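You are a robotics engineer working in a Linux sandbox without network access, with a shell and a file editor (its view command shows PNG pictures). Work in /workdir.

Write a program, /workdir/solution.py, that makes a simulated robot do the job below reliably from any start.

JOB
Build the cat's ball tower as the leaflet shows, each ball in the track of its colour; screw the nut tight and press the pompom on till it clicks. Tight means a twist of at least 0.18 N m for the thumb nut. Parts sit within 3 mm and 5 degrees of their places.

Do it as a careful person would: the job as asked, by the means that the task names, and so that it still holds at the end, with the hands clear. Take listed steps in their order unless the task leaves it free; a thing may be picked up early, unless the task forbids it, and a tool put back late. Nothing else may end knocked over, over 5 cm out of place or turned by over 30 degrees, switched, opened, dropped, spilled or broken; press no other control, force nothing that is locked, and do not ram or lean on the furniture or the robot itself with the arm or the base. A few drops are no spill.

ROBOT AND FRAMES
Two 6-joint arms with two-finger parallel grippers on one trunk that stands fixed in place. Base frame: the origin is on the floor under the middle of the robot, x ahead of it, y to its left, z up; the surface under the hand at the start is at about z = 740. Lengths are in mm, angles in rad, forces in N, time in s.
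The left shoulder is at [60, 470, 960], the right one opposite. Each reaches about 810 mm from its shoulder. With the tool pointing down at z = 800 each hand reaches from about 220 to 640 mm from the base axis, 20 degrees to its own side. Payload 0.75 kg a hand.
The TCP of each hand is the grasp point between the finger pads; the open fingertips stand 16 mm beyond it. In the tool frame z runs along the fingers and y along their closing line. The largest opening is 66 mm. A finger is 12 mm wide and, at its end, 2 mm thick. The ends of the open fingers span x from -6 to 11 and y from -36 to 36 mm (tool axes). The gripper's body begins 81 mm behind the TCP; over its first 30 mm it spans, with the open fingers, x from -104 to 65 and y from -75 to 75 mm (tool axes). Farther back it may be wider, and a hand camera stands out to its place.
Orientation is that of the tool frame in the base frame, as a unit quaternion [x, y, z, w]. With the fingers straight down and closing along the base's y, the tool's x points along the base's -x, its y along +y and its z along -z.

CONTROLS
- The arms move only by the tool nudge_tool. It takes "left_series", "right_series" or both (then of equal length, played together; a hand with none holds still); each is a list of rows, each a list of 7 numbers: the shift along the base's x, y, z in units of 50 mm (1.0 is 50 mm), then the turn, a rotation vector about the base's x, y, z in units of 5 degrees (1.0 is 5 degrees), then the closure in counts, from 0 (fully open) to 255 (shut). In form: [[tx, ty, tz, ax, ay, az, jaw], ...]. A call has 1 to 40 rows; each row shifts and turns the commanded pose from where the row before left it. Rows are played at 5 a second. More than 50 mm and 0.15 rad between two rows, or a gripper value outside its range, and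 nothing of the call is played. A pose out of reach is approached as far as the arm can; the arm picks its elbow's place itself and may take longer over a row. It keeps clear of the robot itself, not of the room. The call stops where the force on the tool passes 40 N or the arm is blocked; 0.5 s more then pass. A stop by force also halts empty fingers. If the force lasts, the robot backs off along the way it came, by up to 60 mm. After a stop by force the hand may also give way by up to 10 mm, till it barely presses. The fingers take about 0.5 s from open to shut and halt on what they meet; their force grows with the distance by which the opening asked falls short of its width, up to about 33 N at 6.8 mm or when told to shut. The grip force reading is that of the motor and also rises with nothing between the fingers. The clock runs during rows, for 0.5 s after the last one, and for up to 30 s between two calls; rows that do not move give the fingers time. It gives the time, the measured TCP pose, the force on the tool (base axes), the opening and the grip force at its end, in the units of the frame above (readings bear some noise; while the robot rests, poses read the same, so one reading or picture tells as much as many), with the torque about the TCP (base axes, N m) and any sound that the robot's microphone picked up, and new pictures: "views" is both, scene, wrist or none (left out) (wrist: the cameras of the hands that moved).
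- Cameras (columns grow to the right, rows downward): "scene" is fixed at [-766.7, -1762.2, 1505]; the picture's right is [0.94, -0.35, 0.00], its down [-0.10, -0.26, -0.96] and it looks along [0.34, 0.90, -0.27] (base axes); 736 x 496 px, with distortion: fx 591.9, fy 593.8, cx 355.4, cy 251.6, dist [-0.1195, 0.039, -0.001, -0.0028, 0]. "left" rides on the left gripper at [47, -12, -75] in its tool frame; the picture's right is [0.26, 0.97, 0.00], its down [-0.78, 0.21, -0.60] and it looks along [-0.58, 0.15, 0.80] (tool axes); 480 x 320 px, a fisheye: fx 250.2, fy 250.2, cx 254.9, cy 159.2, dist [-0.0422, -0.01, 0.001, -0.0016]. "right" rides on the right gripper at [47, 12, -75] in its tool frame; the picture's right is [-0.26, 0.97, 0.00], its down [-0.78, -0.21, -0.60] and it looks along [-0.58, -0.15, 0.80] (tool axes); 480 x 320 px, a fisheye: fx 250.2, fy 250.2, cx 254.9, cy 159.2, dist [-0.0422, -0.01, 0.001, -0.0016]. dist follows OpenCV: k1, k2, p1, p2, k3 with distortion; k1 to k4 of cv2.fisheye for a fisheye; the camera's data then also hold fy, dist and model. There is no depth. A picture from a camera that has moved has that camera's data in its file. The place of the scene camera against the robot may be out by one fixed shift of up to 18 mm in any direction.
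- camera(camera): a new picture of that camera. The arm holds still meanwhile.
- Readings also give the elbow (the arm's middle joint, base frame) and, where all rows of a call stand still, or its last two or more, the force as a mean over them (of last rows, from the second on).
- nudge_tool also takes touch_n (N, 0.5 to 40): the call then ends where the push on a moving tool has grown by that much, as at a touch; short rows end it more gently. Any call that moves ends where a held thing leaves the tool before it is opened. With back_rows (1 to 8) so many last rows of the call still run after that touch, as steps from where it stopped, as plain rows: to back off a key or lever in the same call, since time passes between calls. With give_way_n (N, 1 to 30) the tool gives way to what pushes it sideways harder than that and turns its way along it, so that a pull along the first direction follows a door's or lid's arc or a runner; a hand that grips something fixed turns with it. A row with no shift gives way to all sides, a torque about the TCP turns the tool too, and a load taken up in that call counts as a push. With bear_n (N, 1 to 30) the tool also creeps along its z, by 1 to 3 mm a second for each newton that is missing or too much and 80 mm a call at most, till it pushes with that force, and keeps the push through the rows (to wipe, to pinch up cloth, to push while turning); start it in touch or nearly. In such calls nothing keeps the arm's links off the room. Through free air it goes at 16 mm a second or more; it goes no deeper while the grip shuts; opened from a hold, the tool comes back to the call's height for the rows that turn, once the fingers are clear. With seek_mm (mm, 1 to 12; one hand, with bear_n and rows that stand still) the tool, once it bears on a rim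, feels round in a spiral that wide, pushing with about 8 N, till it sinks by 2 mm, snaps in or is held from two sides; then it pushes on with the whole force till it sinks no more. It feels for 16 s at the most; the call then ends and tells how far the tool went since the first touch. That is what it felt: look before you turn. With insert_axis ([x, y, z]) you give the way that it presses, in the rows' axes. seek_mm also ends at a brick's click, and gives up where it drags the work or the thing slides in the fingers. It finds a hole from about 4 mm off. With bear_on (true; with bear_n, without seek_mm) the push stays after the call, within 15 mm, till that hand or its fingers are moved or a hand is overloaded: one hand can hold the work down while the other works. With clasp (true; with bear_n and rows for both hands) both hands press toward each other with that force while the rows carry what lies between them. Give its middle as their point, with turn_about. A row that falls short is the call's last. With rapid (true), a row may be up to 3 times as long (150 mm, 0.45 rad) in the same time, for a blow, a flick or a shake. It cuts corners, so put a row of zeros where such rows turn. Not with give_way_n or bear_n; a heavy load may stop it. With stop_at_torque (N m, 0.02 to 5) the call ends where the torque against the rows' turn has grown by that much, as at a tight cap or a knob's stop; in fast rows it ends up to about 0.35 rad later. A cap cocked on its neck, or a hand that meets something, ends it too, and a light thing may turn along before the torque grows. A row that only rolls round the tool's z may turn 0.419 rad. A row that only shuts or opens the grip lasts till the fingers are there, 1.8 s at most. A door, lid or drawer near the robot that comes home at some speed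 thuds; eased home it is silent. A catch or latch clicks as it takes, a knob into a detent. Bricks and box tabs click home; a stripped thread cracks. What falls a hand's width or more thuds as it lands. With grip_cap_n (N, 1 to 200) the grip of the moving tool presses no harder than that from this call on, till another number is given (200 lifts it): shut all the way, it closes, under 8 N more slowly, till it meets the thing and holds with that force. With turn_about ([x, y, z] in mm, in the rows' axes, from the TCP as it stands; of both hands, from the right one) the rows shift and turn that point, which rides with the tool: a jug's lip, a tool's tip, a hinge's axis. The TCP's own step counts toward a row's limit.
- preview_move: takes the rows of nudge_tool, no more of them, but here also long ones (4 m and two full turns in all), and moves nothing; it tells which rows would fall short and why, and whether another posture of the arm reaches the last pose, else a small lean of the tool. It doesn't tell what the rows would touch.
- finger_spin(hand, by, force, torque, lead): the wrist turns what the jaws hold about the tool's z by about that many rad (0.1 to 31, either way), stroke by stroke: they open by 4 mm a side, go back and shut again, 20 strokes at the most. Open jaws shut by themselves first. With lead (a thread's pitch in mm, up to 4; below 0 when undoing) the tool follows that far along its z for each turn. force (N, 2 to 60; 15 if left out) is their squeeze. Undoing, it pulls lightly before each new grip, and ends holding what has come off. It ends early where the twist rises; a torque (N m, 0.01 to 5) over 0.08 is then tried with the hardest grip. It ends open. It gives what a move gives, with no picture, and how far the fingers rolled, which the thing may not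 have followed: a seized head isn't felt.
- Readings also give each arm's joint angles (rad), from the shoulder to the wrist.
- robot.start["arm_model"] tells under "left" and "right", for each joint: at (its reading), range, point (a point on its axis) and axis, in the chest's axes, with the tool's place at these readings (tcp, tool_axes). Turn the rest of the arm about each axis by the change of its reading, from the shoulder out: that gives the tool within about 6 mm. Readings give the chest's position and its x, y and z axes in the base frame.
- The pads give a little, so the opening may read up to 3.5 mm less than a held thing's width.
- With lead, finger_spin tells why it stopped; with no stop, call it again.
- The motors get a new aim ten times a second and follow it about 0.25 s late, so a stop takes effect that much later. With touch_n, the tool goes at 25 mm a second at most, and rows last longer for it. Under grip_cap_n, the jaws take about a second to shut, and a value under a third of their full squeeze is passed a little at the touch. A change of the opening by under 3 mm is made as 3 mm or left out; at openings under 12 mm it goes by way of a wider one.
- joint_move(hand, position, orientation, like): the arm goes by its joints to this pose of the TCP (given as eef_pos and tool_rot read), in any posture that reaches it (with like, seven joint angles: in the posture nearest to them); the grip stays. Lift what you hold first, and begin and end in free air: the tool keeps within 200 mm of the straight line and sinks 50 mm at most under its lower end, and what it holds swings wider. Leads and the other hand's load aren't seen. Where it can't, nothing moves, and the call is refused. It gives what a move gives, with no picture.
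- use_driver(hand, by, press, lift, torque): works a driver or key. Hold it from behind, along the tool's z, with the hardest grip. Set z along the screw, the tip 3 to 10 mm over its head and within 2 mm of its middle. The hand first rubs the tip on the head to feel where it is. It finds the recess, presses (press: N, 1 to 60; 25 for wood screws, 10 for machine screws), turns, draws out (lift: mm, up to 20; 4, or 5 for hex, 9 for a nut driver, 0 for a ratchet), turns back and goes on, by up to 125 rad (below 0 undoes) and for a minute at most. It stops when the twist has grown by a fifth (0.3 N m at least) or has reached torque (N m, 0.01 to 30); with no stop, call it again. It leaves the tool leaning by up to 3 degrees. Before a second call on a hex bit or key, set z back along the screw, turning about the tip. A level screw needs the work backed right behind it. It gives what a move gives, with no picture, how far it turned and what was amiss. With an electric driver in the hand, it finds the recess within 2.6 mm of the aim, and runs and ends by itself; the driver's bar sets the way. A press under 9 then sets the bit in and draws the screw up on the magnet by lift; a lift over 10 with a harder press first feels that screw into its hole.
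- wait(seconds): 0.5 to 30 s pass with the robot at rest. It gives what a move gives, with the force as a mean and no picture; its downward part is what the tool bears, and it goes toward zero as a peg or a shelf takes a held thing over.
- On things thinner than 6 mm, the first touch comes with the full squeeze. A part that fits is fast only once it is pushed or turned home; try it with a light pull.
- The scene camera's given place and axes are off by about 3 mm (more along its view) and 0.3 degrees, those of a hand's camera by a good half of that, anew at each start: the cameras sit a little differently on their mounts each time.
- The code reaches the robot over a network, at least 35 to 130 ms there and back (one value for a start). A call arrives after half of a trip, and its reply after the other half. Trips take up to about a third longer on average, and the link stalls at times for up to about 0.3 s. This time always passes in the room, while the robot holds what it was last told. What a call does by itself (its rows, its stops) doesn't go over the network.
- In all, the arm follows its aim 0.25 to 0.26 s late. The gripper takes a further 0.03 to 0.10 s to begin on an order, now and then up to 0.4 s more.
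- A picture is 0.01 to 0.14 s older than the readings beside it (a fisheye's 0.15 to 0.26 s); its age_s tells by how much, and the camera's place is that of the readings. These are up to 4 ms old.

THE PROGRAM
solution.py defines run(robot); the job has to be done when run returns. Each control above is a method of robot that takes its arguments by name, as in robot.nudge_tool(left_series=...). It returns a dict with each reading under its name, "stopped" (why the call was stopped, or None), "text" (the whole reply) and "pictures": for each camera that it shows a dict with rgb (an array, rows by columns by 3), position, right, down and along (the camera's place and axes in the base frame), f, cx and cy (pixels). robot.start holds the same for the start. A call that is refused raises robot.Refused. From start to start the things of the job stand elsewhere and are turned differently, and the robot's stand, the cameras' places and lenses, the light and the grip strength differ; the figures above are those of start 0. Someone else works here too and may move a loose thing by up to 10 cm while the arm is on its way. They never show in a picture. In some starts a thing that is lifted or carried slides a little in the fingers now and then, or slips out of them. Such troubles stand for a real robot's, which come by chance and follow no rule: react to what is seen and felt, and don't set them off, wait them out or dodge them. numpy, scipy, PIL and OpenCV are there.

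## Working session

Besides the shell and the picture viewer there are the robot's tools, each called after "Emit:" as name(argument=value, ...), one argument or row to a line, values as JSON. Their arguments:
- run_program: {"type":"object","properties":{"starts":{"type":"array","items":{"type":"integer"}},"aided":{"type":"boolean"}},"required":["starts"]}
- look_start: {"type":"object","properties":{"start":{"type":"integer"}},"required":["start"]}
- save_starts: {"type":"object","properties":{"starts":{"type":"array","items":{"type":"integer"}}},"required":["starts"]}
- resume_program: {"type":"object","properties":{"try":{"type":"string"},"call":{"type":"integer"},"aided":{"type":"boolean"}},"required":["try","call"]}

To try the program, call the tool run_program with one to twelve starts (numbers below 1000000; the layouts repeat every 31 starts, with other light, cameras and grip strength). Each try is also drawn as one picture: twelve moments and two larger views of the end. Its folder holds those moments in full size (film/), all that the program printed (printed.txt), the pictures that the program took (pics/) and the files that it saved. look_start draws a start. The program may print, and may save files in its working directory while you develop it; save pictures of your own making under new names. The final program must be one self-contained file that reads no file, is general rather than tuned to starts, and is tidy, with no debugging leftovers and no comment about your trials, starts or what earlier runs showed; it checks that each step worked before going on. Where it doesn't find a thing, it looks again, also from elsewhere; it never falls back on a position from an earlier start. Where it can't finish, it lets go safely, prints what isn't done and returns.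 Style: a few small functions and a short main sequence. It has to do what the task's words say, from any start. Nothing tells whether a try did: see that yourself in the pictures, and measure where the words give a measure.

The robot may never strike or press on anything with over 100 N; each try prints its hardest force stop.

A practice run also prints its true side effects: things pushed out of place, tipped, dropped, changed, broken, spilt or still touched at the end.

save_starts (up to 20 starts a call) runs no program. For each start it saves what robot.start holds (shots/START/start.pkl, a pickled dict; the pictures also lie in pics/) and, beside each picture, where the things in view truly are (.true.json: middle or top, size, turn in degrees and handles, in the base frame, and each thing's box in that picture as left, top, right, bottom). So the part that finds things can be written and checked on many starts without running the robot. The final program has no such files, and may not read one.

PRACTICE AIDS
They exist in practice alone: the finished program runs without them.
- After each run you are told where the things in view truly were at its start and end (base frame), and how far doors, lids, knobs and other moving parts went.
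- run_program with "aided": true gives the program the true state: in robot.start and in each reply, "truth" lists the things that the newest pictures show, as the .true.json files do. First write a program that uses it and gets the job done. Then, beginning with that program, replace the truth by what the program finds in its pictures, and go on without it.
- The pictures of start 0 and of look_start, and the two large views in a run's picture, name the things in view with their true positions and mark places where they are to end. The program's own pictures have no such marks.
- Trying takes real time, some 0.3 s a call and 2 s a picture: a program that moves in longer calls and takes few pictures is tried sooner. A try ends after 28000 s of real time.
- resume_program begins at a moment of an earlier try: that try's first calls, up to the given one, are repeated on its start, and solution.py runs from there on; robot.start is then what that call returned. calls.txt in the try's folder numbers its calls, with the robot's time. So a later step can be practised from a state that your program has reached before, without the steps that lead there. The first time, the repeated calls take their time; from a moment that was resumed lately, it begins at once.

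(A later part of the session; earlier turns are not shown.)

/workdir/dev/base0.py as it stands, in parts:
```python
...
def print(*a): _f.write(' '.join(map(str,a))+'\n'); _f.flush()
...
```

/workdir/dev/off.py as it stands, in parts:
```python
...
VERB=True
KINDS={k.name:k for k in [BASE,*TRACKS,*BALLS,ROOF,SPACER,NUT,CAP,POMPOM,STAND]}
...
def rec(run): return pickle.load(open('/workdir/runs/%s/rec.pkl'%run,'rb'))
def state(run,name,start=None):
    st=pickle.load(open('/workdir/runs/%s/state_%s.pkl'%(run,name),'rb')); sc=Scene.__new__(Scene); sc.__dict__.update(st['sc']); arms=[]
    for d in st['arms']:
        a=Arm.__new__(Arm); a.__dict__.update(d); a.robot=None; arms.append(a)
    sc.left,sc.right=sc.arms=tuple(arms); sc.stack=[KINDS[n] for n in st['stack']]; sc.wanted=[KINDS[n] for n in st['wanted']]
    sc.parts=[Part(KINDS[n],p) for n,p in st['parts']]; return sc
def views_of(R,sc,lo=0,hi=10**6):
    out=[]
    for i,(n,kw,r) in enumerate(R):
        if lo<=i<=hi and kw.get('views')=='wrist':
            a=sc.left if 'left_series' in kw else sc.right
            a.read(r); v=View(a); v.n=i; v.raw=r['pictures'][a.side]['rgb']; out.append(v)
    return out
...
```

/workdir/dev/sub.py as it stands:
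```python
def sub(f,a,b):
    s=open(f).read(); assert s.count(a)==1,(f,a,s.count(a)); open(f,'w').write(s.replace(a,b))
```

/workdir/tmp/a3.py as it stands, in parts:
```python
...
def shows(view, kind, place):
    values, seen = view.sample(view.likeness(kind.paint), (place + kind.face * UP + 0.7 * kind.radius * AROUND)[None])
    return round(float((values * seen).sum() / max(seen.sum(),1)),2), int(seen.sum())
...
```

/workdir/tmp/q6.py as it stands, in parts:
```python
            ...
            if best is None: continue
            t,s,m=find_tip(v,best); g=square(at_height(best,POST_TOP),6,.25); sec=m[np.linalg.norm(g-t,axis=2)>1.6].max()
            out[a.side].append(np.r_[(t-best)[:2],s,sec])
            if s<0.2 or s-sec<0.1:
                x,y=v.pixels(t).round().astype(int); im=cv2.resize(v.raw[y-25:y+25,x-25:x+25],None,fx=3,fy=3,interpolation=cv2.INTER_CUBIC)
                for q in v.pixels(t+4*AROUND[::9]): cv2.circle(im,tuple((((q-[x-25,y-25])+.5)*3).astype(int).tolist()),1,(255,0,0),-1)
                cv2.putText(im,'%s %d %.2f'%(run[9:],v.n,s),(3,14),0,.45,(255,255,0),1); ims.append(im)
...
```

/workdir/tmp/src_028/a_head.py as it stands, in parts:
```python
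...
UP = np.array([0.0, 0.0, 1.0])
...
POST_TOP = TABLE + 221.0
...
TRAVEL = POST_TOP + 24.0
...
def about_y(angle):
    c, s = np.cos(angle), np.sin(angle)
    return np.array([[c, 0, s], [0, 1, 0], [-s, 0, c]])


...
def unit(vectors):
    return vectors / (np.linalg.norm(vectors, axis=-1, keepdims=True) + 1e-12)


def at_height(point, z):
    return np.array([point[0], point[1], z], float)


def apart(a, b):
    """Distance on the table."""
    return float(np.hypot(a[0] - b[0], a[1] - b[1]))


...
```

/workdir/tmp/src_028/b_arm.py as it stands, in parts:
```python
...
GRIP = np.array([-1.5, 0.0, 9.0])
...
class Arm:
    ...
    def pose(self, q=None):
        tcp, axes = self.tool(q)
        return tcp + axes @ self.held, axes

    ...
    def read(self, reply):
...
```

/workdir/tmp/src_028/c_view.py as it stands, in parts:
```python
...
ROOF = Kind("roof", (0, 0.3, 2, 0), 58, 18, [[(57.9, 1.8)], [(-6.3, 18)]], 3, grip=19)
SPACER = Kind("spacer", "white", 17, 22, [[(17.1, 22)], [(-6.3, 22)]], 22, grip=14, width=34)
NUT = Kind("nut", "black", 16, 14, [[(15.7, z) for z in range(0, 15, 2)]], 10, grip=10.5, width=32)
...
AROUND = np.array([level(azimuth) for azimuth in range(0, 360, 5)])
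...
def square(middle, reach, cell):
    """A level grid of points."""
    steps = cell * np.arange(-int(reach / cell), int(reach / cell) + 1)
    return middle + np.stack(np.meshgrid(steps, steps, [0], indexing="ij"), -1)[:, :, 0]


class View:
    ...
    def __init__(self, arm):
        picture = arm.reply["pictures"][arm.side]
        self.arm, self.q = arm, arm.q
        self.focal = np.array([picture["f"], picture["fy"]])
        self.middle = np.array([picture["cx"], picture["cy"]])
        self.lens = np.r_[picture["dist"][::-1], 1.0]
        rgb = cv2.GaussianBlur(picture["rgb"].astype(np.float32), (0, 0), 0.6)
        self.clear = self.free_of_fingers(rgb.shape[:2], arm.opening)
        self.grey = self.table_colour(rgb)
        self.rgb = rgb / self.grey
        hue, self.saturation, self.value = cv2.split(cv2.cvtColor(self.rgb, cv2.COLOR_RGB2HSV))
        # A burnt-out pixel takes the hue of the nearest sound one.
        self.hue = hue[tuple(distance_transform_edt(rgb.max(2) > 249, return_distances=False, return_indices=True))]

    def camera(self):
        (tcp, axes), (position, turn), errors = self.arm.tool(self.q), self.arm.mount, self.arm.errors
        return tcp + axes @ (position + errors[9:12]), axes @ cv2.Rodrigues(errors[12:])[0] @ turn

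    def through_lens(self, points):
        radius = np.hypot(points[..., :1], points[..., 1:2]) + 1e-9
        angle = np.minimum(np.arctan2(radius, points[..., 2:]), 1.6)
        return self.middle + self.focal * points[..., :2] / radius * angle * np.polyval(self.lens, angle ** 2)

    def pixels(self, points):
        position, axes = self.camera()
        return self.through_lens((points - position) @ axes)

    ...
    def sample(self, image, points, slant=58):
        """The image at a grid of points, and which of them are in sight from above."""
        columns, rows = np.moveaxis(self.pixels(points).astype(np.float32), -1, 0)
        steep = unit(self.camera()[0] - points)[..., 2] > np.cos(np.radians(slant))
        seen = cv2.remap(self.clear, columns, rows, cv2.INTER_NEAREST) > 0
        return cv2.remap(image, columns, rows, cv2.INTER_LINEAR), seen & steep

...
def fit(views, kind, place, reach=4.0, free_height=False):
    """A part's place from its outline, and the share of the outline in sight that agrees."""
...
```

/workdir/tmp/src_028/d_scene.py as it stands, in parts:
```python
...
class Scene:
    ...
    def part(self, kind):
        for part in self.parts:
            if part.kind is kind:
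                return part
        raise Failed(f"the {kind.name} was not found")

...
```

View /workdir/tmp/m.png

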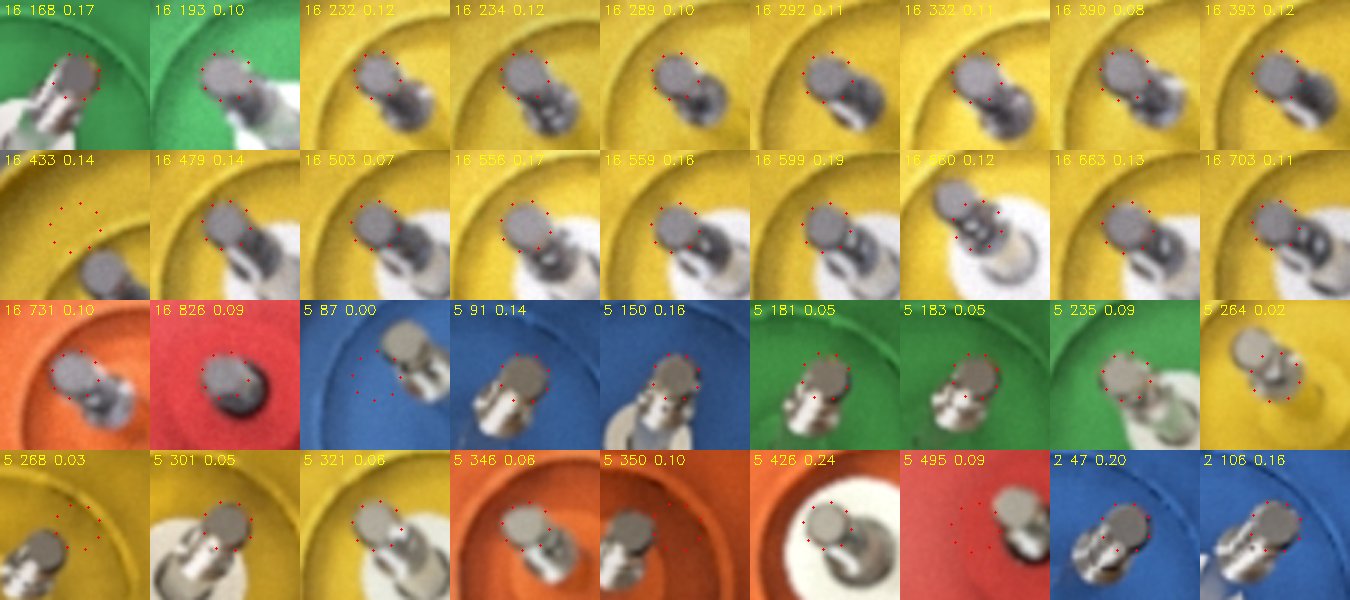

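```bash
cd /workdir && cat > tmp/tip.py <<'E'
def find_tip(view, guess, reach=5.0):
    """The middle of the post's flat tip, an even grey disc with an edge all round, and how clearly it shows."""
    points = square(at_height(guess, POST_TOP), reach, 0.25)
    flat = points.reshape(-1, 1, 3)
    middle, inner, outer = (view.sample(view.rgb, flat + radius * AROUND[::2])[0] for radius in (1.5, 2.7, 4.0))
    grey = middle.mean(1, keepdims=True)
    score = (np.sqrt(np.linalg.norm(outer - inner, axis=2)).mean(1) - np.linalg.norm(middle - grey, axis=2).mean(1)
             - 2 * np.linalg.norm(inner - grey, axis=2).mean(1) - np.ptp(grey[:, 0], axis=1) / grey[:, 0].max(1))
    return flat[score.argmax(), 0], score.max(), score.reshape(points.shape[:2])
E
sed -i 's/POST_TOP),6,.25)/POST_TOP),5,.25)/; s/s<0.2 or s-sec<0.1/s<0.3 or s-sec<0.2/; s/t+4\*AROUND/t+3.4*AROUND/' tmp/q6.py; time python tmp/q6.py 028_start16 028_start5 028_start2 028_start13 028_start19 028_start22 028_start28 027_start0 027_start9 027_start11
```

```text
028_start16 left 6 med [-0.12 -0.38] sd [0.41 0.47] score min 0.22 med 0.28 margin min 0.08
028_start16 right 19 med [-0.75 -0.75] sd [0.86 0.37] score min 0.17 med 0.25 margin min 0.02
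028_start5 left 9 med [0.5 0. ] sd [0.42 0.37] score min 0.26 med 0.32 margin min 0.25
028_start5 right 8 med [-0.12  0.12] sd [0.27 0.7 ] score min 0.16 med 0.27 margin min 0.04
028_start2 left 9 med [-0.75  0.  ] sd [0.44 0.26] score min 0.29 med 0.34 margin min 0.31
028_start2 right 5 med [ 0.  -0.5] sd [0.2  0.35] score min 0.23 med 0.29 margin min 0.16
028_start13 left 6 med [-0.38 -0.12] sd [0.29 0.35] score min 0.27 med 0.33 margin min 0.14
028_start13 right 7 med [ 0. -1.] sd [0.68 0.69] score min 0.25 med 0.30 margin min 0.15
028_start19 left 8 med [-1.12 -0.5 ] sd [0.59 0.39] score min 0.22 med 0.27 margin min 0.20
028_start19 right 5 med [ 0.25 -0.75] sd [0.51 0.35] score min 0.26 med 0.29 margin min 0.17
028_start22 left 7 med [ 0.25 -0.5 ] sd [1.74 1.62] score min -0.43 med 0.40 margin min 0.12
028_start22 right 5 med [ 1.5  -0.75] sd [0.6  0.34] score min 0.36 med 0.45 margin min 0.33
028_start28 left 8 med [-0.25  0.12] sd [0.43 0.32] score min 0.18 med 0.24 margin min 0.16
028_start28 right 5 med [-0.75 -0.5 ] sd [0.82 0.6 ] score min 0.15 med 0.27 margin min 0.10
027_start0 left 9 med [-1.5 -0.5] sd [0.65 0.29] score min 0.27 med 0.37 margin min 0.23
027_start0 right 5 med [-0.5  -0.25] sd [0.4  0.22] score min 0.32 med 0.37 margin min 0.34
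027_start9 left 8 med [0.5 0.5] sd [0.59 0.62] score min -0.64 med 0.26 margin min 0.02
027_start9 right 7 med [-0.25 -0.5 ] sd [0.48 0.51] score min 0.27 med 0.38 margin min 0.19
027_start11 left 9 med [-0.25  0.25] sd [0.45 0.63] score min 0.26 med 0.30 margin min 0.04
027_start11 right 9 med [ 0.   -0.25] sd [0.31 0.38] score min 0.31 med 0.36 margin min 0.23
79
real	0m42.313s
user	0m41.269s
sys	0m1.735s
```

View /workdir/tmp/m.png

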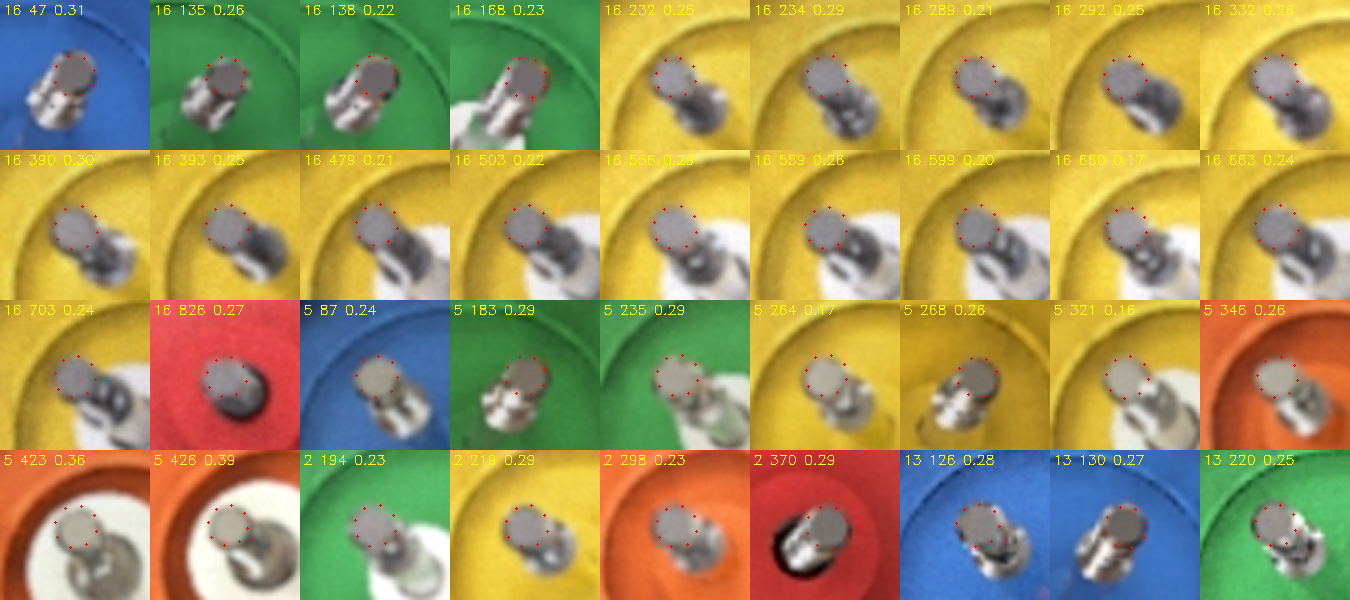

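```bash
cd /workdir && cat > tmp/q7.py <<'E'
import sys; sys.path.insert(0,'dev')
exec(open('dev/off.py').read()); exec(open('tmp/tip.py').read()); VERB=False
for run in sys.argv[1:]:
    R=rec(run); sc=state(run,'roof'); out=[]
    for v in views_of(R,sc,45,900):
        a=v.arm; a.held=GRIP; p=a.pose(v.q)[0]; op=R[v.n][2][a.side+'_opening']
        if apart(p,sc.base)<12 and abs(p[2]-TRAVEL)<8 and op>40:
            t,s,m=find_tip(v,sc.base)
            if s<0.2: continue
            rs=np.arange(2,5.5,.1); pts=t+rs[None,:,None]*AROUND[:,None,:]
            c=v.sample(v.rgb,pts)[0]; g=np.linalg.norm(gaussian_filter1d(c,2.5,axis=1,order=1,mode='nearest'),axis=2)
            r=rs[g.argmax(1)]; w=g.max(1)>0.012
            res=least_squares(lambda x:(r-x[2]-AROUND[:,:2]@x[:2])[w],[0,0,3.6],loss='cauchy',f_scale=.15)
            out.append(np.r_[res.x,np.linalg.norm(res.x[:2])])
    out=np.array(out); print(run,len(out),np.median(out,0),out.std(0))
E
python tmp/q7.py 028_start16 028_start5 028_start2 028_start13 028_start19 028_start22
```

```text
028_start16 27 [-0.37 -0.11  3.8   0.5 ] [0.35 0.25 0.24 0.26]
028_start5 19 [0.06 0.19 3.45 0.29] [0.2  0.28 0.32 0.23]
028_start2 18 [-0.08  0.25  3.81  0.44] [0.24 0.44 0.24 0.2 ]
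028_start13 20 [ 0.03 -0.26  3.84  0.46] [0.29 0.41 0.11 0.19]
028_start19 18 [-0.    0.08  3.83  0.41] [0.32 0.35 0.17 0.19]
028_start22 17 [0.02 0.05 3.57 0.3 ] [0.31 0.44 0.26 0.31]
```

```bash
cd /workdir && python - <<'E'
import sys; sys.path.insert(0,'dev')
from sub import sub
sub('src/c_view.py','''        return tcp + axes @ (position + errors[9:12]), axes @ cv2.Rodrigues(errors[12:])[0] @ turn''',
'''        swung = axes @ about_y(self.swing)
        return tcp + axes @ GRIP + swung @ (position + errors[9:12] - GRIP), swung @ cv2.Rodrigues(errors[12:])[0] @ turn''')
sub('src/c_view.py','''        self.arm, self.q = arm, arm.q
''','''        self.arm, self.q = arm, arm.q
        self.swing = 0.0  # turns the camera about the closing line, to see a part that hangs askew as upright
''')
E
sed -i 's/(1.5, 2.7, 4.0)/(1.5, 3.1, 4.5)/' tmp/tip.py
cat > tmp/held.py <<'E'
def fit_held(view, kind, foot, swing):
    """The foot and the swing of a held part, from a guess at them, and the share of its outline that agrees."""
    x = np.r_[foot, swing]
    for width in (5, 2.5, 2):
        view.swing = np.radians(x[3])
        outline = view.outline(kind, x[:3], width)
        if len(outline[0]) < 12:
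            return x, 0.0

        def gaps(x):
            view.swing = np.radians(x[3])
            return np.r_[view.gaps(outline, x[:3]), 0.1 * (x[:3] - foot)]
        result = least_squares(gaps, x, loss="cauchy", f_scale=0.35 * width)
        x = result.x
    return x, np.sum(np.abs(result.fun) < 1.0) / max(outline[2].sum(), 20)
E
cat > tmp/q8.py <<'E'
import sys; sys.path.insert(0,'dev')
exec(open('dev/off.py').read()); exec(open('tmp/held.py').read()); VERB=False
for run in sys.argv[1:]:
    R=rec(run); sc=state(run,'survey'); print(run); g={}
    for v in views_of(R,sc,45,900):
        a=v.arm; r=R[v.n][2]; kw=R[v.n][1]
        if kw[a.side+'_series'][-1][6]<254 or r[a.side+'_opening']<20: continue
        a.held=GRIP; p,ax=a.pose(v.q)
        c=[t for t in r['truth'] if 'centre' in t and np.linalg.norm(np.array(t['centre'])-p)<22 and 'base' not in t['name']]
        if not c: continue
        t=c[0]; k=KINDS.get(t['name'].replace('tower ','').replace('thumb ',''))
        if k is None or k is NUT: continue
        foot=p-k.grip*UP
        res=[fit_held(v,k,foot,s) for s in (0,8,-8,16,-16)]
        x,sh=max(res,key=lambda r:r[1]+0*abs(r[0][3]))
        g.setdefault(k.name[:6],[]).append('%d:%+.0f/%.0f(%.2f)'%(t['tilt'],x[3],(x[2]-foot[2]),sh))
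    for k,l in g.items(): print('  ',k,' '.join(l[:10]))
E
time python tmp/q8.py 028_start10 028_start2 028_start28 028_start16 028_start5
```

```text
028_start10
   spacer 0:-14/-2(0.87) 0:-9/0(0.84)
   green  0:-0/0(1.01) 17:-19/2(0.85)
028_start2
   spacer 0:-6/-2(0.79) 9:+4/-2(0.84) 0:-7/-1(0.90) 1:-6/-0(0.91) 0:-7/1(0.93) 4:-9/-0(0.87) 0:-5/-2(0.96) 0:-5/-2(0.87)
   green  0:-0/-0(1.02) 1:+0/-1(0.97)
   yellow 0:-0/0(0.98) 1:+1/-1(0.89)
   orange 0:+0/-1(1.00) 1:+1/-1(0.86)
   roof 0:-0/-1(1.03) 1:+0/-1(0.99)
028_start28
   spacer 0:-5/-1(0.79) 4:-2/-1(0.91) 0:-5/-2(0.79) 7:+0/-2(0.90) 0:-7/-2(0.89) 1:-7/-1(0.83) 0:-9/-4(0.99) 0:-12/-5(0.91)
   green  0:-0/-0(1.03) 1:+1/2(0.96)
   yellow 0:-2/-5(0.89) 1:-0/-5(0.52)
   orange 0:-0/-2(0.82) 1:-1/-7(0.67)
   roof 0:-0/0(1.03) 0:+0/0(0.95)
028_start16
   spacer 0:-6/-1(0.69) 2:-3/-0(0.83) 0:-6/-1(0.78) 2:-4/-1(0.82) 0:-6/-4(0.83) 0:-7/-4(0.89) 0:-5/-5(0.91) 1:-6/-6(0.85) 0:-6/-5(0.89) 1:-7/-5(0.83)
   green  0:+0/-1(1.02) 1:+1/1(0.93)
   yellow 0:+0/1(0.98) 1:-2/-3(0.88)
   orange 0:-1/-1(1.02) 2:+1/-2(0.83) 0:-1/-1(1.03) 1:+0/-2(0.82) 0:-1/-1(1.02) 1:+1/-5(1.01)
   roof 0:-0/0(1.02) 1:+1/1(1.03)
028_start5
   spacer 0:-5/-1(0.77) 1:+15/8(0.46) 0:-5/-1(0.77) 0:-3/1(0.74) 0:-5/-0(0.79) 0:+6/6(0.61) 0:-6/-1(0.84) 1:-5/-0(0.80)
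   green  0:-0/-1(1.03) 0:+1/0(0.94)
   yellow 0:+0/-1(0.96) 0:+1/-1(0.90)
   orange 0:-0/-1(1.04) 1:+1/-1(0.89)
   roof 0:+0/-2(1.03) 0:-0/1(1.03) 1:+1/1(0.98)
real	0m23.853s
user	0m22.837s
sys	0m1.233s
```

```bash
cd /workdir && cat > tmp/q9.py <<'E'
import sys; sys.path.insert(0,'dev')
exec(open('dev/off.py').read()); VERB=False
ims=[]
for run,idx in (('028_start16',[4,5]),('028_start5',[1,5]),('028_start2',[0,1]),('028_start10',[0,1])):
    R=rec(run); sc=state(run,'survey'); j=-1
    for v in views_of(R,sc,45,900):
        a=v.arm; r=R[v.n][2]; kw=R[v.n][1]
        if kw[a.side+'_series'][-1][6]<254 or r[a.side+'_opening']<31.5: continue
        j+=1
        if j not in idx: continue
        a.held=GRIP; p,ax=a.pose(v.q); foot=p-14*UP
        pl,sh=fit([v],SPACER,foot,4,True); o=v.outline(SPACER,pl,2)
        x,y=v.pixels(pl+22*UP).round().astype(int); im=cv2.resize(v.raw[y-60:y+60,x-60:x+60],None,fx=3,fy=3,interpolation=cv2.INTER_CUBIC)
        for q in v.through_lens(o[0]): cv2.circle(im,tuple((((q-[x-60,y-60])+.5)*3).astype(int).tolist()),2,(255,0,0),-1)
        for rad in (17.1,6.3):
            for q in v.pixels(pl+22*UP+rad*AROUND): cv2.circle(im,tuple((((q-[x-60,y-60])+.5)*3).astype(int).tolist()),1,(0,0,255),-1)
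        im=np.ascontiguousarray(im[::-1,::-1]); cv2.putText(im,'%s %d %s'%(run[9:],v.n,(ax.T@(pl-foot)).round(1)),(3,14),0,.5,(0,160,0),2); ims.append(im)
cv2.imwrite('tmp/m.png',np.vstack([np.hstack(ims[i:i+4]) for i in range(0,len(ims),4)])[:,:,::-1])
E
python tmp/q9.py
```

```text
(no output)
```

View /workdir/tmp/m.png

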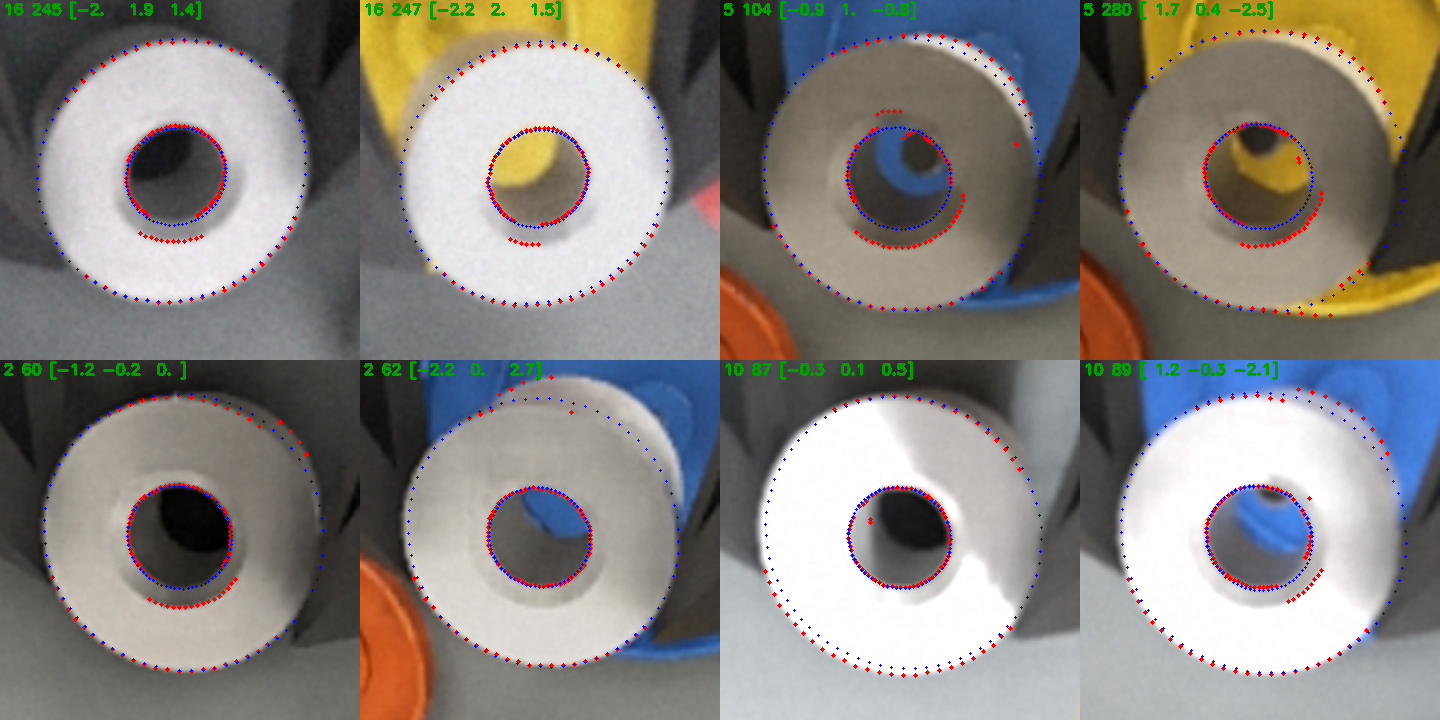

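```bash
cd /workdir && sed -i 's/\[\[(17.1, 22)\], \[(-6.3, 22)\]\]/[[(17.1, 22)], [(-6.3, 20)]]/' src/c_view.py && cat > tmp/q8.py <<'E'
import sys; sys.path.insert(0,'dev')
exec(open('dev/off.py').read()); exec(open('tmp/held.py').read()); VERB=False
for run in sys.argv[1:]:
    R=rec(run); sc=state(run,'survey'); print(run); g={}
    for v in views_of(R,sc,45,900):
        a=v.arm; r=R[v.n][2]; kw=R[v.n][1]
        if kw[a.side+'_series'][-1][6]<254 or r[a.side+'_opening']<20: continue
        a.held=GRIP; p,ax=a.pose(v.q)
        c=[t for t in r['truth'] if 'centre' in t and np.linalg.norm(np.array(t['centre'])-p)<22 and 'base' not in t['name']]
        if not c: continue
        t=c[0]; k=KINDS.get(t['name'].replace('tower ','').replace('thumb ',''))
        if k is None: continue
        foot=p-k.grip*UP
        v.swing=0; pl,s0=fit([v],k,foot,4); d=pl-foot; hz=unit(ax[:,2]*[1,1,0])
        txt='[%.1f %.1f %.2f]'%(d@hz,d@ax[:,1],s0)
        if k is SPACER:
            res=[fit_held(v,k,foot,s) for s in (0,8,-8)]
            x,sh=max(res,key=lambda r:r[1]); txt+='%d:%+.0f'%(t['tilt'],x[3])
        g.setdefault((k.name[:6] if k in (SPACER,NUT) else 'disc')+a.side[0],[]).append(txt)
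    for k,l in g.items(): print('  ',k,' '.join(l[:8]))
E
time python tmp/q8.py 028_start2 028_start28 028_start16 028_start5
```

```text
028_start2
   spacerl [-0.8 -0.1 0.84]0:+2 [-0.2 -0.2 0.64]9:+11 [0.3 0.1 0.97]0:+3 [0.3 0.1 0.90]1:+1 [1.4 0.2 0.73]0:+1 [0.1 0.2 0.74]4:-3 [-0.1 0.0 0.94]0:+2 [-0.1 0.0 0.86]0:+1
   discl [-0.4 0.1 0.99] [-1.0 -0.2 0.77] [-0.7 -0.2 0.99] [-0.3 -0.3 0.86]
   discr [0.1 -0.0 0.97] [0.0 -0.0 0.86] [-0.0 0.2 0.90] [0.0 0.2 0.69]
   nutr [0.1 0.3 0.75] [0.2 0.2 0.77]
028_start28
   spacerl [-0.5 0.3 0.81]0:+0 [-0.3 0.3 0.87]4:+5 [-0.4 0.2 0.82]0:-0 [-0.2 0.2 0.73]7:+8 [-0.7 0.3 0.92]0:+1 [-0.6 0.2 0.86]1:+1
   discl [-0.6 0.4 0.99] [-0.6 0.4 0.89] [0.4 0.5 1.00] [0.3 0.4 1.00]
   discr [0.8 -0.2 0.86] [1.0 -0.3 0.28] [-2.4 -0.1 0.48] [-1.8 0.4 0.40]
   spacerr [0.7 -0.1 1.00]0:-1 [0.8 -0.1 0.99]0:-2
   nutr [0.8 -0.3 0.77] [0.9 -0.5 0.93]
028_start16
   spacerl [-0.1 1.2 0.84]0:+2 [0.0 1.2 0.82]2:+4 [-1.0 1.1 0.79]0:+1 [-1.4 1.2 0.80]2:+4
   discl [-0.3 1.0 0.99] [-0.4 0.9 0.89] [-0.5 1.2 1.00] [-0.8 1.1 0.95]
   discr [-0.2 1.5 0.93] [-0.3 1.5 0.89] [0.6 1.8 0.88] [0.8 1.8 0.70] [-0.1 1.8 0.92] [-0.1 1.7 0.79] [-0.3 1.8 0.91] [-1.5 2.5 0.53]
   spacerr [-0.7 2.0 0.72]0:+0 [-0.8 2.1 0.86]0:+1 [0.1 2.2 0.70]0:+1 [0.1 2.3 0.63]1:+2 [-0.0 2.1 0.72]0:+0 [-0.1 2.1 0.58]1:+1 [0.6 1.9 0.88]0:+1 [0.6 2.0 0.97]1:+1
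   nutr [1.4 0.9 0.63] [0.8 1.8 0.81]
028_start5
   spacerl [-1.1 1.3 0.78]0:+1 [-1.1 1.4 0.62]1:+4 [0.4 1.2 0.88]0:+2 [0.4 1.1 0.77]0:+1 [0.7 1.4 0.85]0:+1 [0.8 1.4 0.59]0:+20 [-0.3 1.3 0.90]0:+2 [-0.3 1.3 0.77]1:+0
   discl [-0.5 1.1 0.91] [-0.5 1.1 0.90] [-3.1 0.9 0.65] [-0.9 1.4 1.00] [-1.4 1.5 0.90]
   discr [-0.3 1.0 0.84] [-0.4 1.0 0.86] [-0.4 1.0 0.92] [-0.4 1.0 0.65]
   nutr [0.6 0.5 0.67] [0.3 0.5 0.80]
real	0m15.503s
user	0m14.872s
sys	0m1.034s
```

```bash
cd /workdir && python - <<'E'
import re,glob,numpy as np
np.set_printoptions(suppress=True,precision=1)
for f in sorted(glob.glob('runs/02[78]_start*/out.txt')):
    rows=[]
    for l in open(f):
        m=re.match(r'\s+sink \[(.*?)\] (\d+) \[(.*?)\]',l)
        if m: rows.append([*map(float,m[1].split()),int(m[2]),*map(float,m[3].split())])
    a=np.array(rows); e=np.hypot(a[:,0],a[:,1]); F=np.hypot(a[:,4],a[:,5]); free=a[:,6]<4
    print(f[5:-8],len(a),'miss p95 %.1f max %.1f at z%d'%(np.percentile(e,95),e.max(),a[e.argmax(),3]),'Flat free p95 %.1f max %.1f at z%d'%(np.percentile(F[free],95),F[free].max(),a[free][F[free].argmax(),3]), 'stuck',open(f).read().count('STUCK'))
E
grep -h "^cal" runs/028_start{16,5,2,28}/out.txt | cut -c1-220
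sed -i 's/POST_TOP),5,.25)/POST_TOP),3,.25)/; s/s<0.3 or s-sec<0.2/s<0.2 or s-sec<0.08/; s/t+3.4\*AROUND/t+3.8*AROUND/' tmp/q6.py; sed -i 's/reach=5.0/reach=3.0/' tmp/tip.py; python tmp/q6.py 028_start16 028_start5 028_start2 028_start13 028_start19 028_start22 028_start28
```

```text
027_start0 135 miss p95 3.3 max 7.0 at z800 Flat free p95 3.8 max 6.9 at z881 stuck 3
027_start11 142 miss p95 2.7 max 5.4 at z754 Flat free p95 3.1 max 10.2 at z775 stuck 0
027_start13 127 miss p95 3.1 max 4.8 at z783 Flat free p95 4.9 max 8.3 at z790 stuck 2
027_start2 97 miss p95 2.8 max 6.7 at z797 Flat free p95 4.9 max 7.4 at z771 stuck 2
027_start5 140 miss p95 3.0 max 8.1 at z793 Flat free p95 4.2 max 5.9 at z945 stuck 2
027_start9 147 miss p95 2.7 max 8.8 at z783 Flat free p95 5.5 max 11.1 at z815 stuck 3
028_start10 26 miss p95 2.7 max 9.1 at z958 Flat free p95 6.6 max 6.8 at z927 stuck 0
028_start13 146 miss p95 2.8 max 6.8 at z802 Flat free p95 4.9 max 9.0 at z942 stuck 1
028_start16 220 miss p95 3.6 max 8.1 at z783 Flat free p95 4.5 max 7.8 at z830 stuck 29
028_start19 132 miss p95 2.7 max 10.3 at z753 Flat free p95 3.7 max 7.3 at z768 stuck 2
028_start2 123 miss p95 2.5 max 3.4 at z777 Flat free p95 3.1 max 11.7 at z917 stuck 1
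028_start22 131 miss p95 2.9 max 4.2 at z801 Flat free p95 3.5 max 6.1 at z811 stuck 1
028_start28 128 miss p95 3.2 max 8.2 at z782 Flat free p95 3.3 max 6.8 at z858 stuck 1
028_start5 138 miss p95 3.0 max 6.0 at z790 Flat free p95 5.0 max 9.7 at z853 stuck 1
cal 36 0.22233760338179231 [-0.72  0.01  0.16  0.15 -0.08 -0.07 -0.39  1.22  0.01 -1.49  0.17 -3.44] [-0.91 -0.33 -0.27  5.   -1.8  -3.63  0.39 -1.22 -2.2  -1.69  4.23 -0.36]
cal 38 0.22684117189602715 [ 0.54  0.26  0.26 -1.21 -2.49 -1.53 -2.12  0.26  1.49  1.1   3.59 -1.33] [-0.49 -0.22  0.5   1.14 -0.55 -0.86  2.12 -0.26  0.73 -1.85  2.23 -0.33]
cal 39 0.19982786803651215 [ 0.38 -0.34  0.33 -2.11  3.06 -2.91 -0.08 -0.35 -0.5  -2.41 -0.44  0.26] [ 0.34  0.03  0.02  0.11  1.32 -3.3   0.08  0.35 -0.18 -0.2   0.29 -0.49]
cal 33 0.21526978617853082 [ 0.32  0.04 -0.02 -2.88  2.73  3.81  1.6  -0.39 -0.97 -0.71  1.02 -0.58] [ 1.1   0.21 -0.8  -1.01 -0.86 -1.4  -1.59  0.39 -2.66 -0.63 -0.35 -1.36]
028_start16 left 6 med [-0.75 -0.25] sd [0.53 0.52] score min 0.12 med 0.20 margin min 0.05
028_start16 right 19 med [-1.5 -1.5] sd [1.16 0.46] score min -0.08 med 0.07 margin min 0.03
028_start5 left 9 med [0.5 0. ] sd [0.62 0.33] score min -0.04 med 0.11 margin min 0.20
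028_start5 right 8 med [-0.5  -0.62] sd [0.56 1.35] score min -0.12 med 0.02 margin min 0.02
028_start2 left 9 med [-0.75  0.  ] sd [0.54 0.29] score min 0.11 med 0.19 margin min 0.13
028_start2 right 5 med [ 0. -1.] sd [0.47 0.46] score min 0.09 med 0.12 margin min 0.08
028_start13 left 6 med [-0.75  0.  ] sd [0.14 0.24] score min 0.12 med 0.22 margin min 0.15
028_start13 right 7 med [ 0.5  -1.75] sd [0.82 0.69] score min 0.16 med 0.19 margin min 0.21
028_start19 left 8 med [-1.25 -0.25] sd [0.79 0.43] score min 0.05 med 0.10 margin min 0.09
028_start19 right 5 med [ 0.25 -1.5 ] sd [0.75 0.51] score min 0.06 med 0.18 margin min 0.03
028_start22 left 7 med [ 0.5 -0.5] sd [1.07 1.3 ] score min -0.61 med 0.07 margin min 0.09
028_start22 right 5 med [ 1.5 -1.5] sd [0.82 0.41] score min 0.01 med 0.08 margin min 0.03
028_start28 left 8 med [-0.5   0.12] sd [0.71 0.45] score min -0.00 med 0.06 margin min 0.13
028_start28 right 5 med [-1. -1.] sd [0.6  0.55] score min 0.11 med 0.16 margin min 0.16
84
```

```bash
cd /workdir; grep -n -A14 "^roof" runs/028_start5/out.txt | cut -c1-170 | head -42; for f in runs/02[78]_start*/out.txt; do grep -A11 "^roof" $f | grep "at grip\|closed" | tr '\n' ' ' ; echo; done; cat > tmp/q10.py <<'E'
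import sys; sys.path.insert(0,'dev')
exec(open('dev/off.py').read())
R=rec('028_start5')
idx=[i for i in range(400,470) if R[i][1].get('views')=='wrist' and any(k in R[i][1] and R[i][1][k][-1][6]>254 for k in('left_series','right_series'))][:2]
ims=[cv2.resize(list(R[i][2]['pictures'].values())[0]['rgb'][::-1,::-1],None,fx=1.5,fy=1.5) for i in idx]
cv2.imwrite('tmp/m.png',np.hstack(ims)[:,:,::-1]); print(idx)
E
python tmp/q10.py
```

```text
295:roof [(0.25, 'left'), (0.33, 'right'), (0.33, 'left')]
296-  tower orange track [-0.43 -0.4 ] 0.73
297-  sight roof [-1.01 -1.06  0.  ] 0.99
298-      sink [ 0.41  2.51 -1.6 ] 802 [-0.3  1.1  0.9]
299-      sink [-1.29  1.57 -1.17] 783 [-0.6  1.6  1.9]
300-  sight roof [-0.19 -0.24  0.  ] 1.0
301-      sink [ 0.71  1.37 -0.48] 762 [-0.8  1.   1.3]
302-  sight roof [-0.26  0.22  0.  ] 1.0
303-  at grip [ 0.34 -0.74  1.14] [-1.3  0.5  1.4]
304-  closed 26.0
305-  inhand [-0.73 -0.88  0.26]
306-  carry 22 [235, 235, 235, 235, 235, 235, 235] True
307-   #414 nudge_tool 914.2 stopped in row 3 (left hand): the held thing left the tool; the commanded pose is now the measured one ['stopped in row 3 (left hand): the he
308-MISHAP the left arm was stopped
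309-  tower orange track [ 1.01 -1.33] 0.62
--
322:roof [(0.25, 'left'), (0.25, 'left'), (0.33, 'right')]
323-  tower orange track [0.57 1.77] 0.67
324-  sight roof [-1.06 -0.45  0.  ] 1.0
325-      sink [ 1.    0.06 -0.44] 801 [ 0.7 -0.2  0.8]
326-      sink [ 1.65 -2.08  3.23] 787 [-0.9  1.4  1.3]
327-  sight roof [0.06 0.2  0.  ] 1.0
328-      sink [-1.52 -0.3  -0.78] 761 [-1.4  0.8  0.7]
329-  sight roof [ 0.08 -0.09  0.  ] 1.0
330-  at grip [ 0.96 -0.4  -0.39] [-1.3  1.5  0.7]
331-  closed 28.1
332-  inhand [-1.36 -0.02  0.58]
333-  carry 22 [235, 235, 235, 235, 235, 235, 235] True
334-  inhand [-1.4  -0.05  0.13] 28.1
335-      sink [-0.83  1.81 -7.85] 948 [ 1.4 -0.7 -0.3]
336-      sink [ 1.49 -0.27  3.78] 940 [0.4 0.  0.8]
  at grip [-0.09  0.36  0.01] [ 1.  -1.9 -1.5]   closed 28.6 
  at grip [-0.15  1.08 -0.54] [-0.5  0.2 -0.2]   closed 28.8 
  at grip [ 0.53 -0.4  -0.39] [-1.   1.6  1.2]   closed 28.1 

  at grip [ 0.67 -0.68 -0.97] [-1.4  1.4  2.1]   closed 28.6 
  at grip [-0.86 -0.55 -0.32] [ 1.9 -0.7 -1.4]   closed 28.1 

  at grip [-0.04 -0.11 -0.28] [-1.2  1.6  0.5]   closed 28.1 
  at grip [ 0.11 -0.6  -0.1 ] [-0.2 -0.8  1.2]   closed 28.4 
  at grip [ 0.18 -0.21  0.23] [-0.9 -0.1  1.6]   closed 28.1 
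  at grip [ 0.73 -0.84  0.99] [-0.7  0.8  1.8]   closed 28.4 
  at grip [ 0.61 -0.53 -0.17] [-0.6  1.2  1.2]   closed 28.2 
  at grip [-0.1   0.35 -0.18] [-0.8 -0.7  0.7]   closed 28.1 
  at grip [ 0.34 -0.74  1.14] [-1.3  0.5  1.4]   closed 26.0   at grip [ 0.96 -0.4  -0.39] [-1.3  1.5  0.7]   closed 28.1 
[413]
```

View /workdir/tmp/m.png

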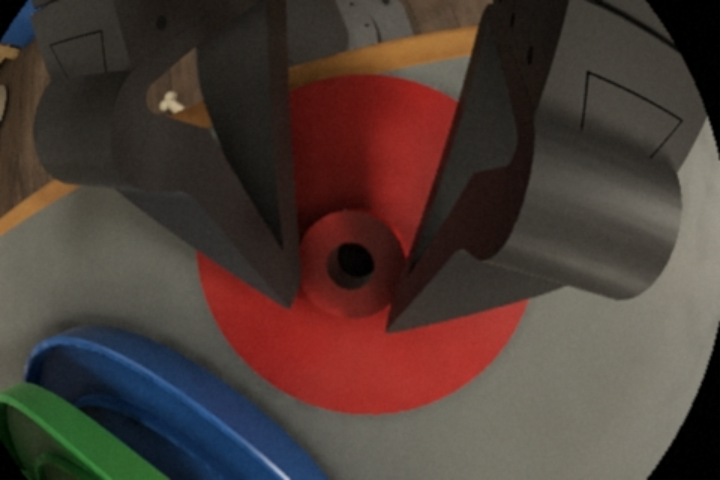

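```bash
cd /workdir && cat > tmp/q11.py <<'E'
import sys; sys.path.insert(0,'dev')
exec(open('dev/off.py').read()); VERB=False
ims=[]
for run in ('028_start5','028_start19','028_start22'):
    R=rec(run); sc=state(run,'survey'); roof=sc.part(ROOF).place; c=[]
    for v in views_of(R,sc,0,400):
        cam=v.camera()[0]; d=cam-roof; ang=np.degrees(np.arctan2(np.hypot(*d[:2]),d[2])); x,y=v.pixels(roof+10*UP).round().astype(int)
        if 40<x<440 and 30<y<290 and v.clear[y,x] and ang>40 and np.linalg.norm(d)<330: c.append((np.linalg.norm(d)/np.sin(np.radians(ang))**2,ang,v,x,y))
    for _,ang,v,x,y in sorted(c,key=lambda t:t[0])[:2]:
        s=8; im=cv2.resize(v.raw[y-30:y+30,x-30:x+30],None,fx=s,fy=s,interpolation=cv2.INTER_CUBIC); pl=fit([v],ROOF,roof,4)[0]
        im=np.clip(im*1.4,0,255).astype(np.uint8)
        for z,col in((18,(0,255,0)),(8,(0,0,255))):
            for q in v.pixels(pl+z*UP+15*AROUND[::3]): cv2.circle(im,tuple((((q-[x-30,y-30])+.5)*s).astype(int).tolist()),1,col,-1)
        cv2.putText(im,'%.0f'%ang,(3,14),0,.5,(255,255,0),1); ims.append(im)
while len(ims)%3: ims.append(ims[0]*0)
cv2.imwrite('tmp/m.png',np.vstack([np.hstack(ims[i:i+3]) for i in range(0,len(ims),3)])[:,:,::-1])
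E
python tmp/q11.py
```

```text
(no output)
```

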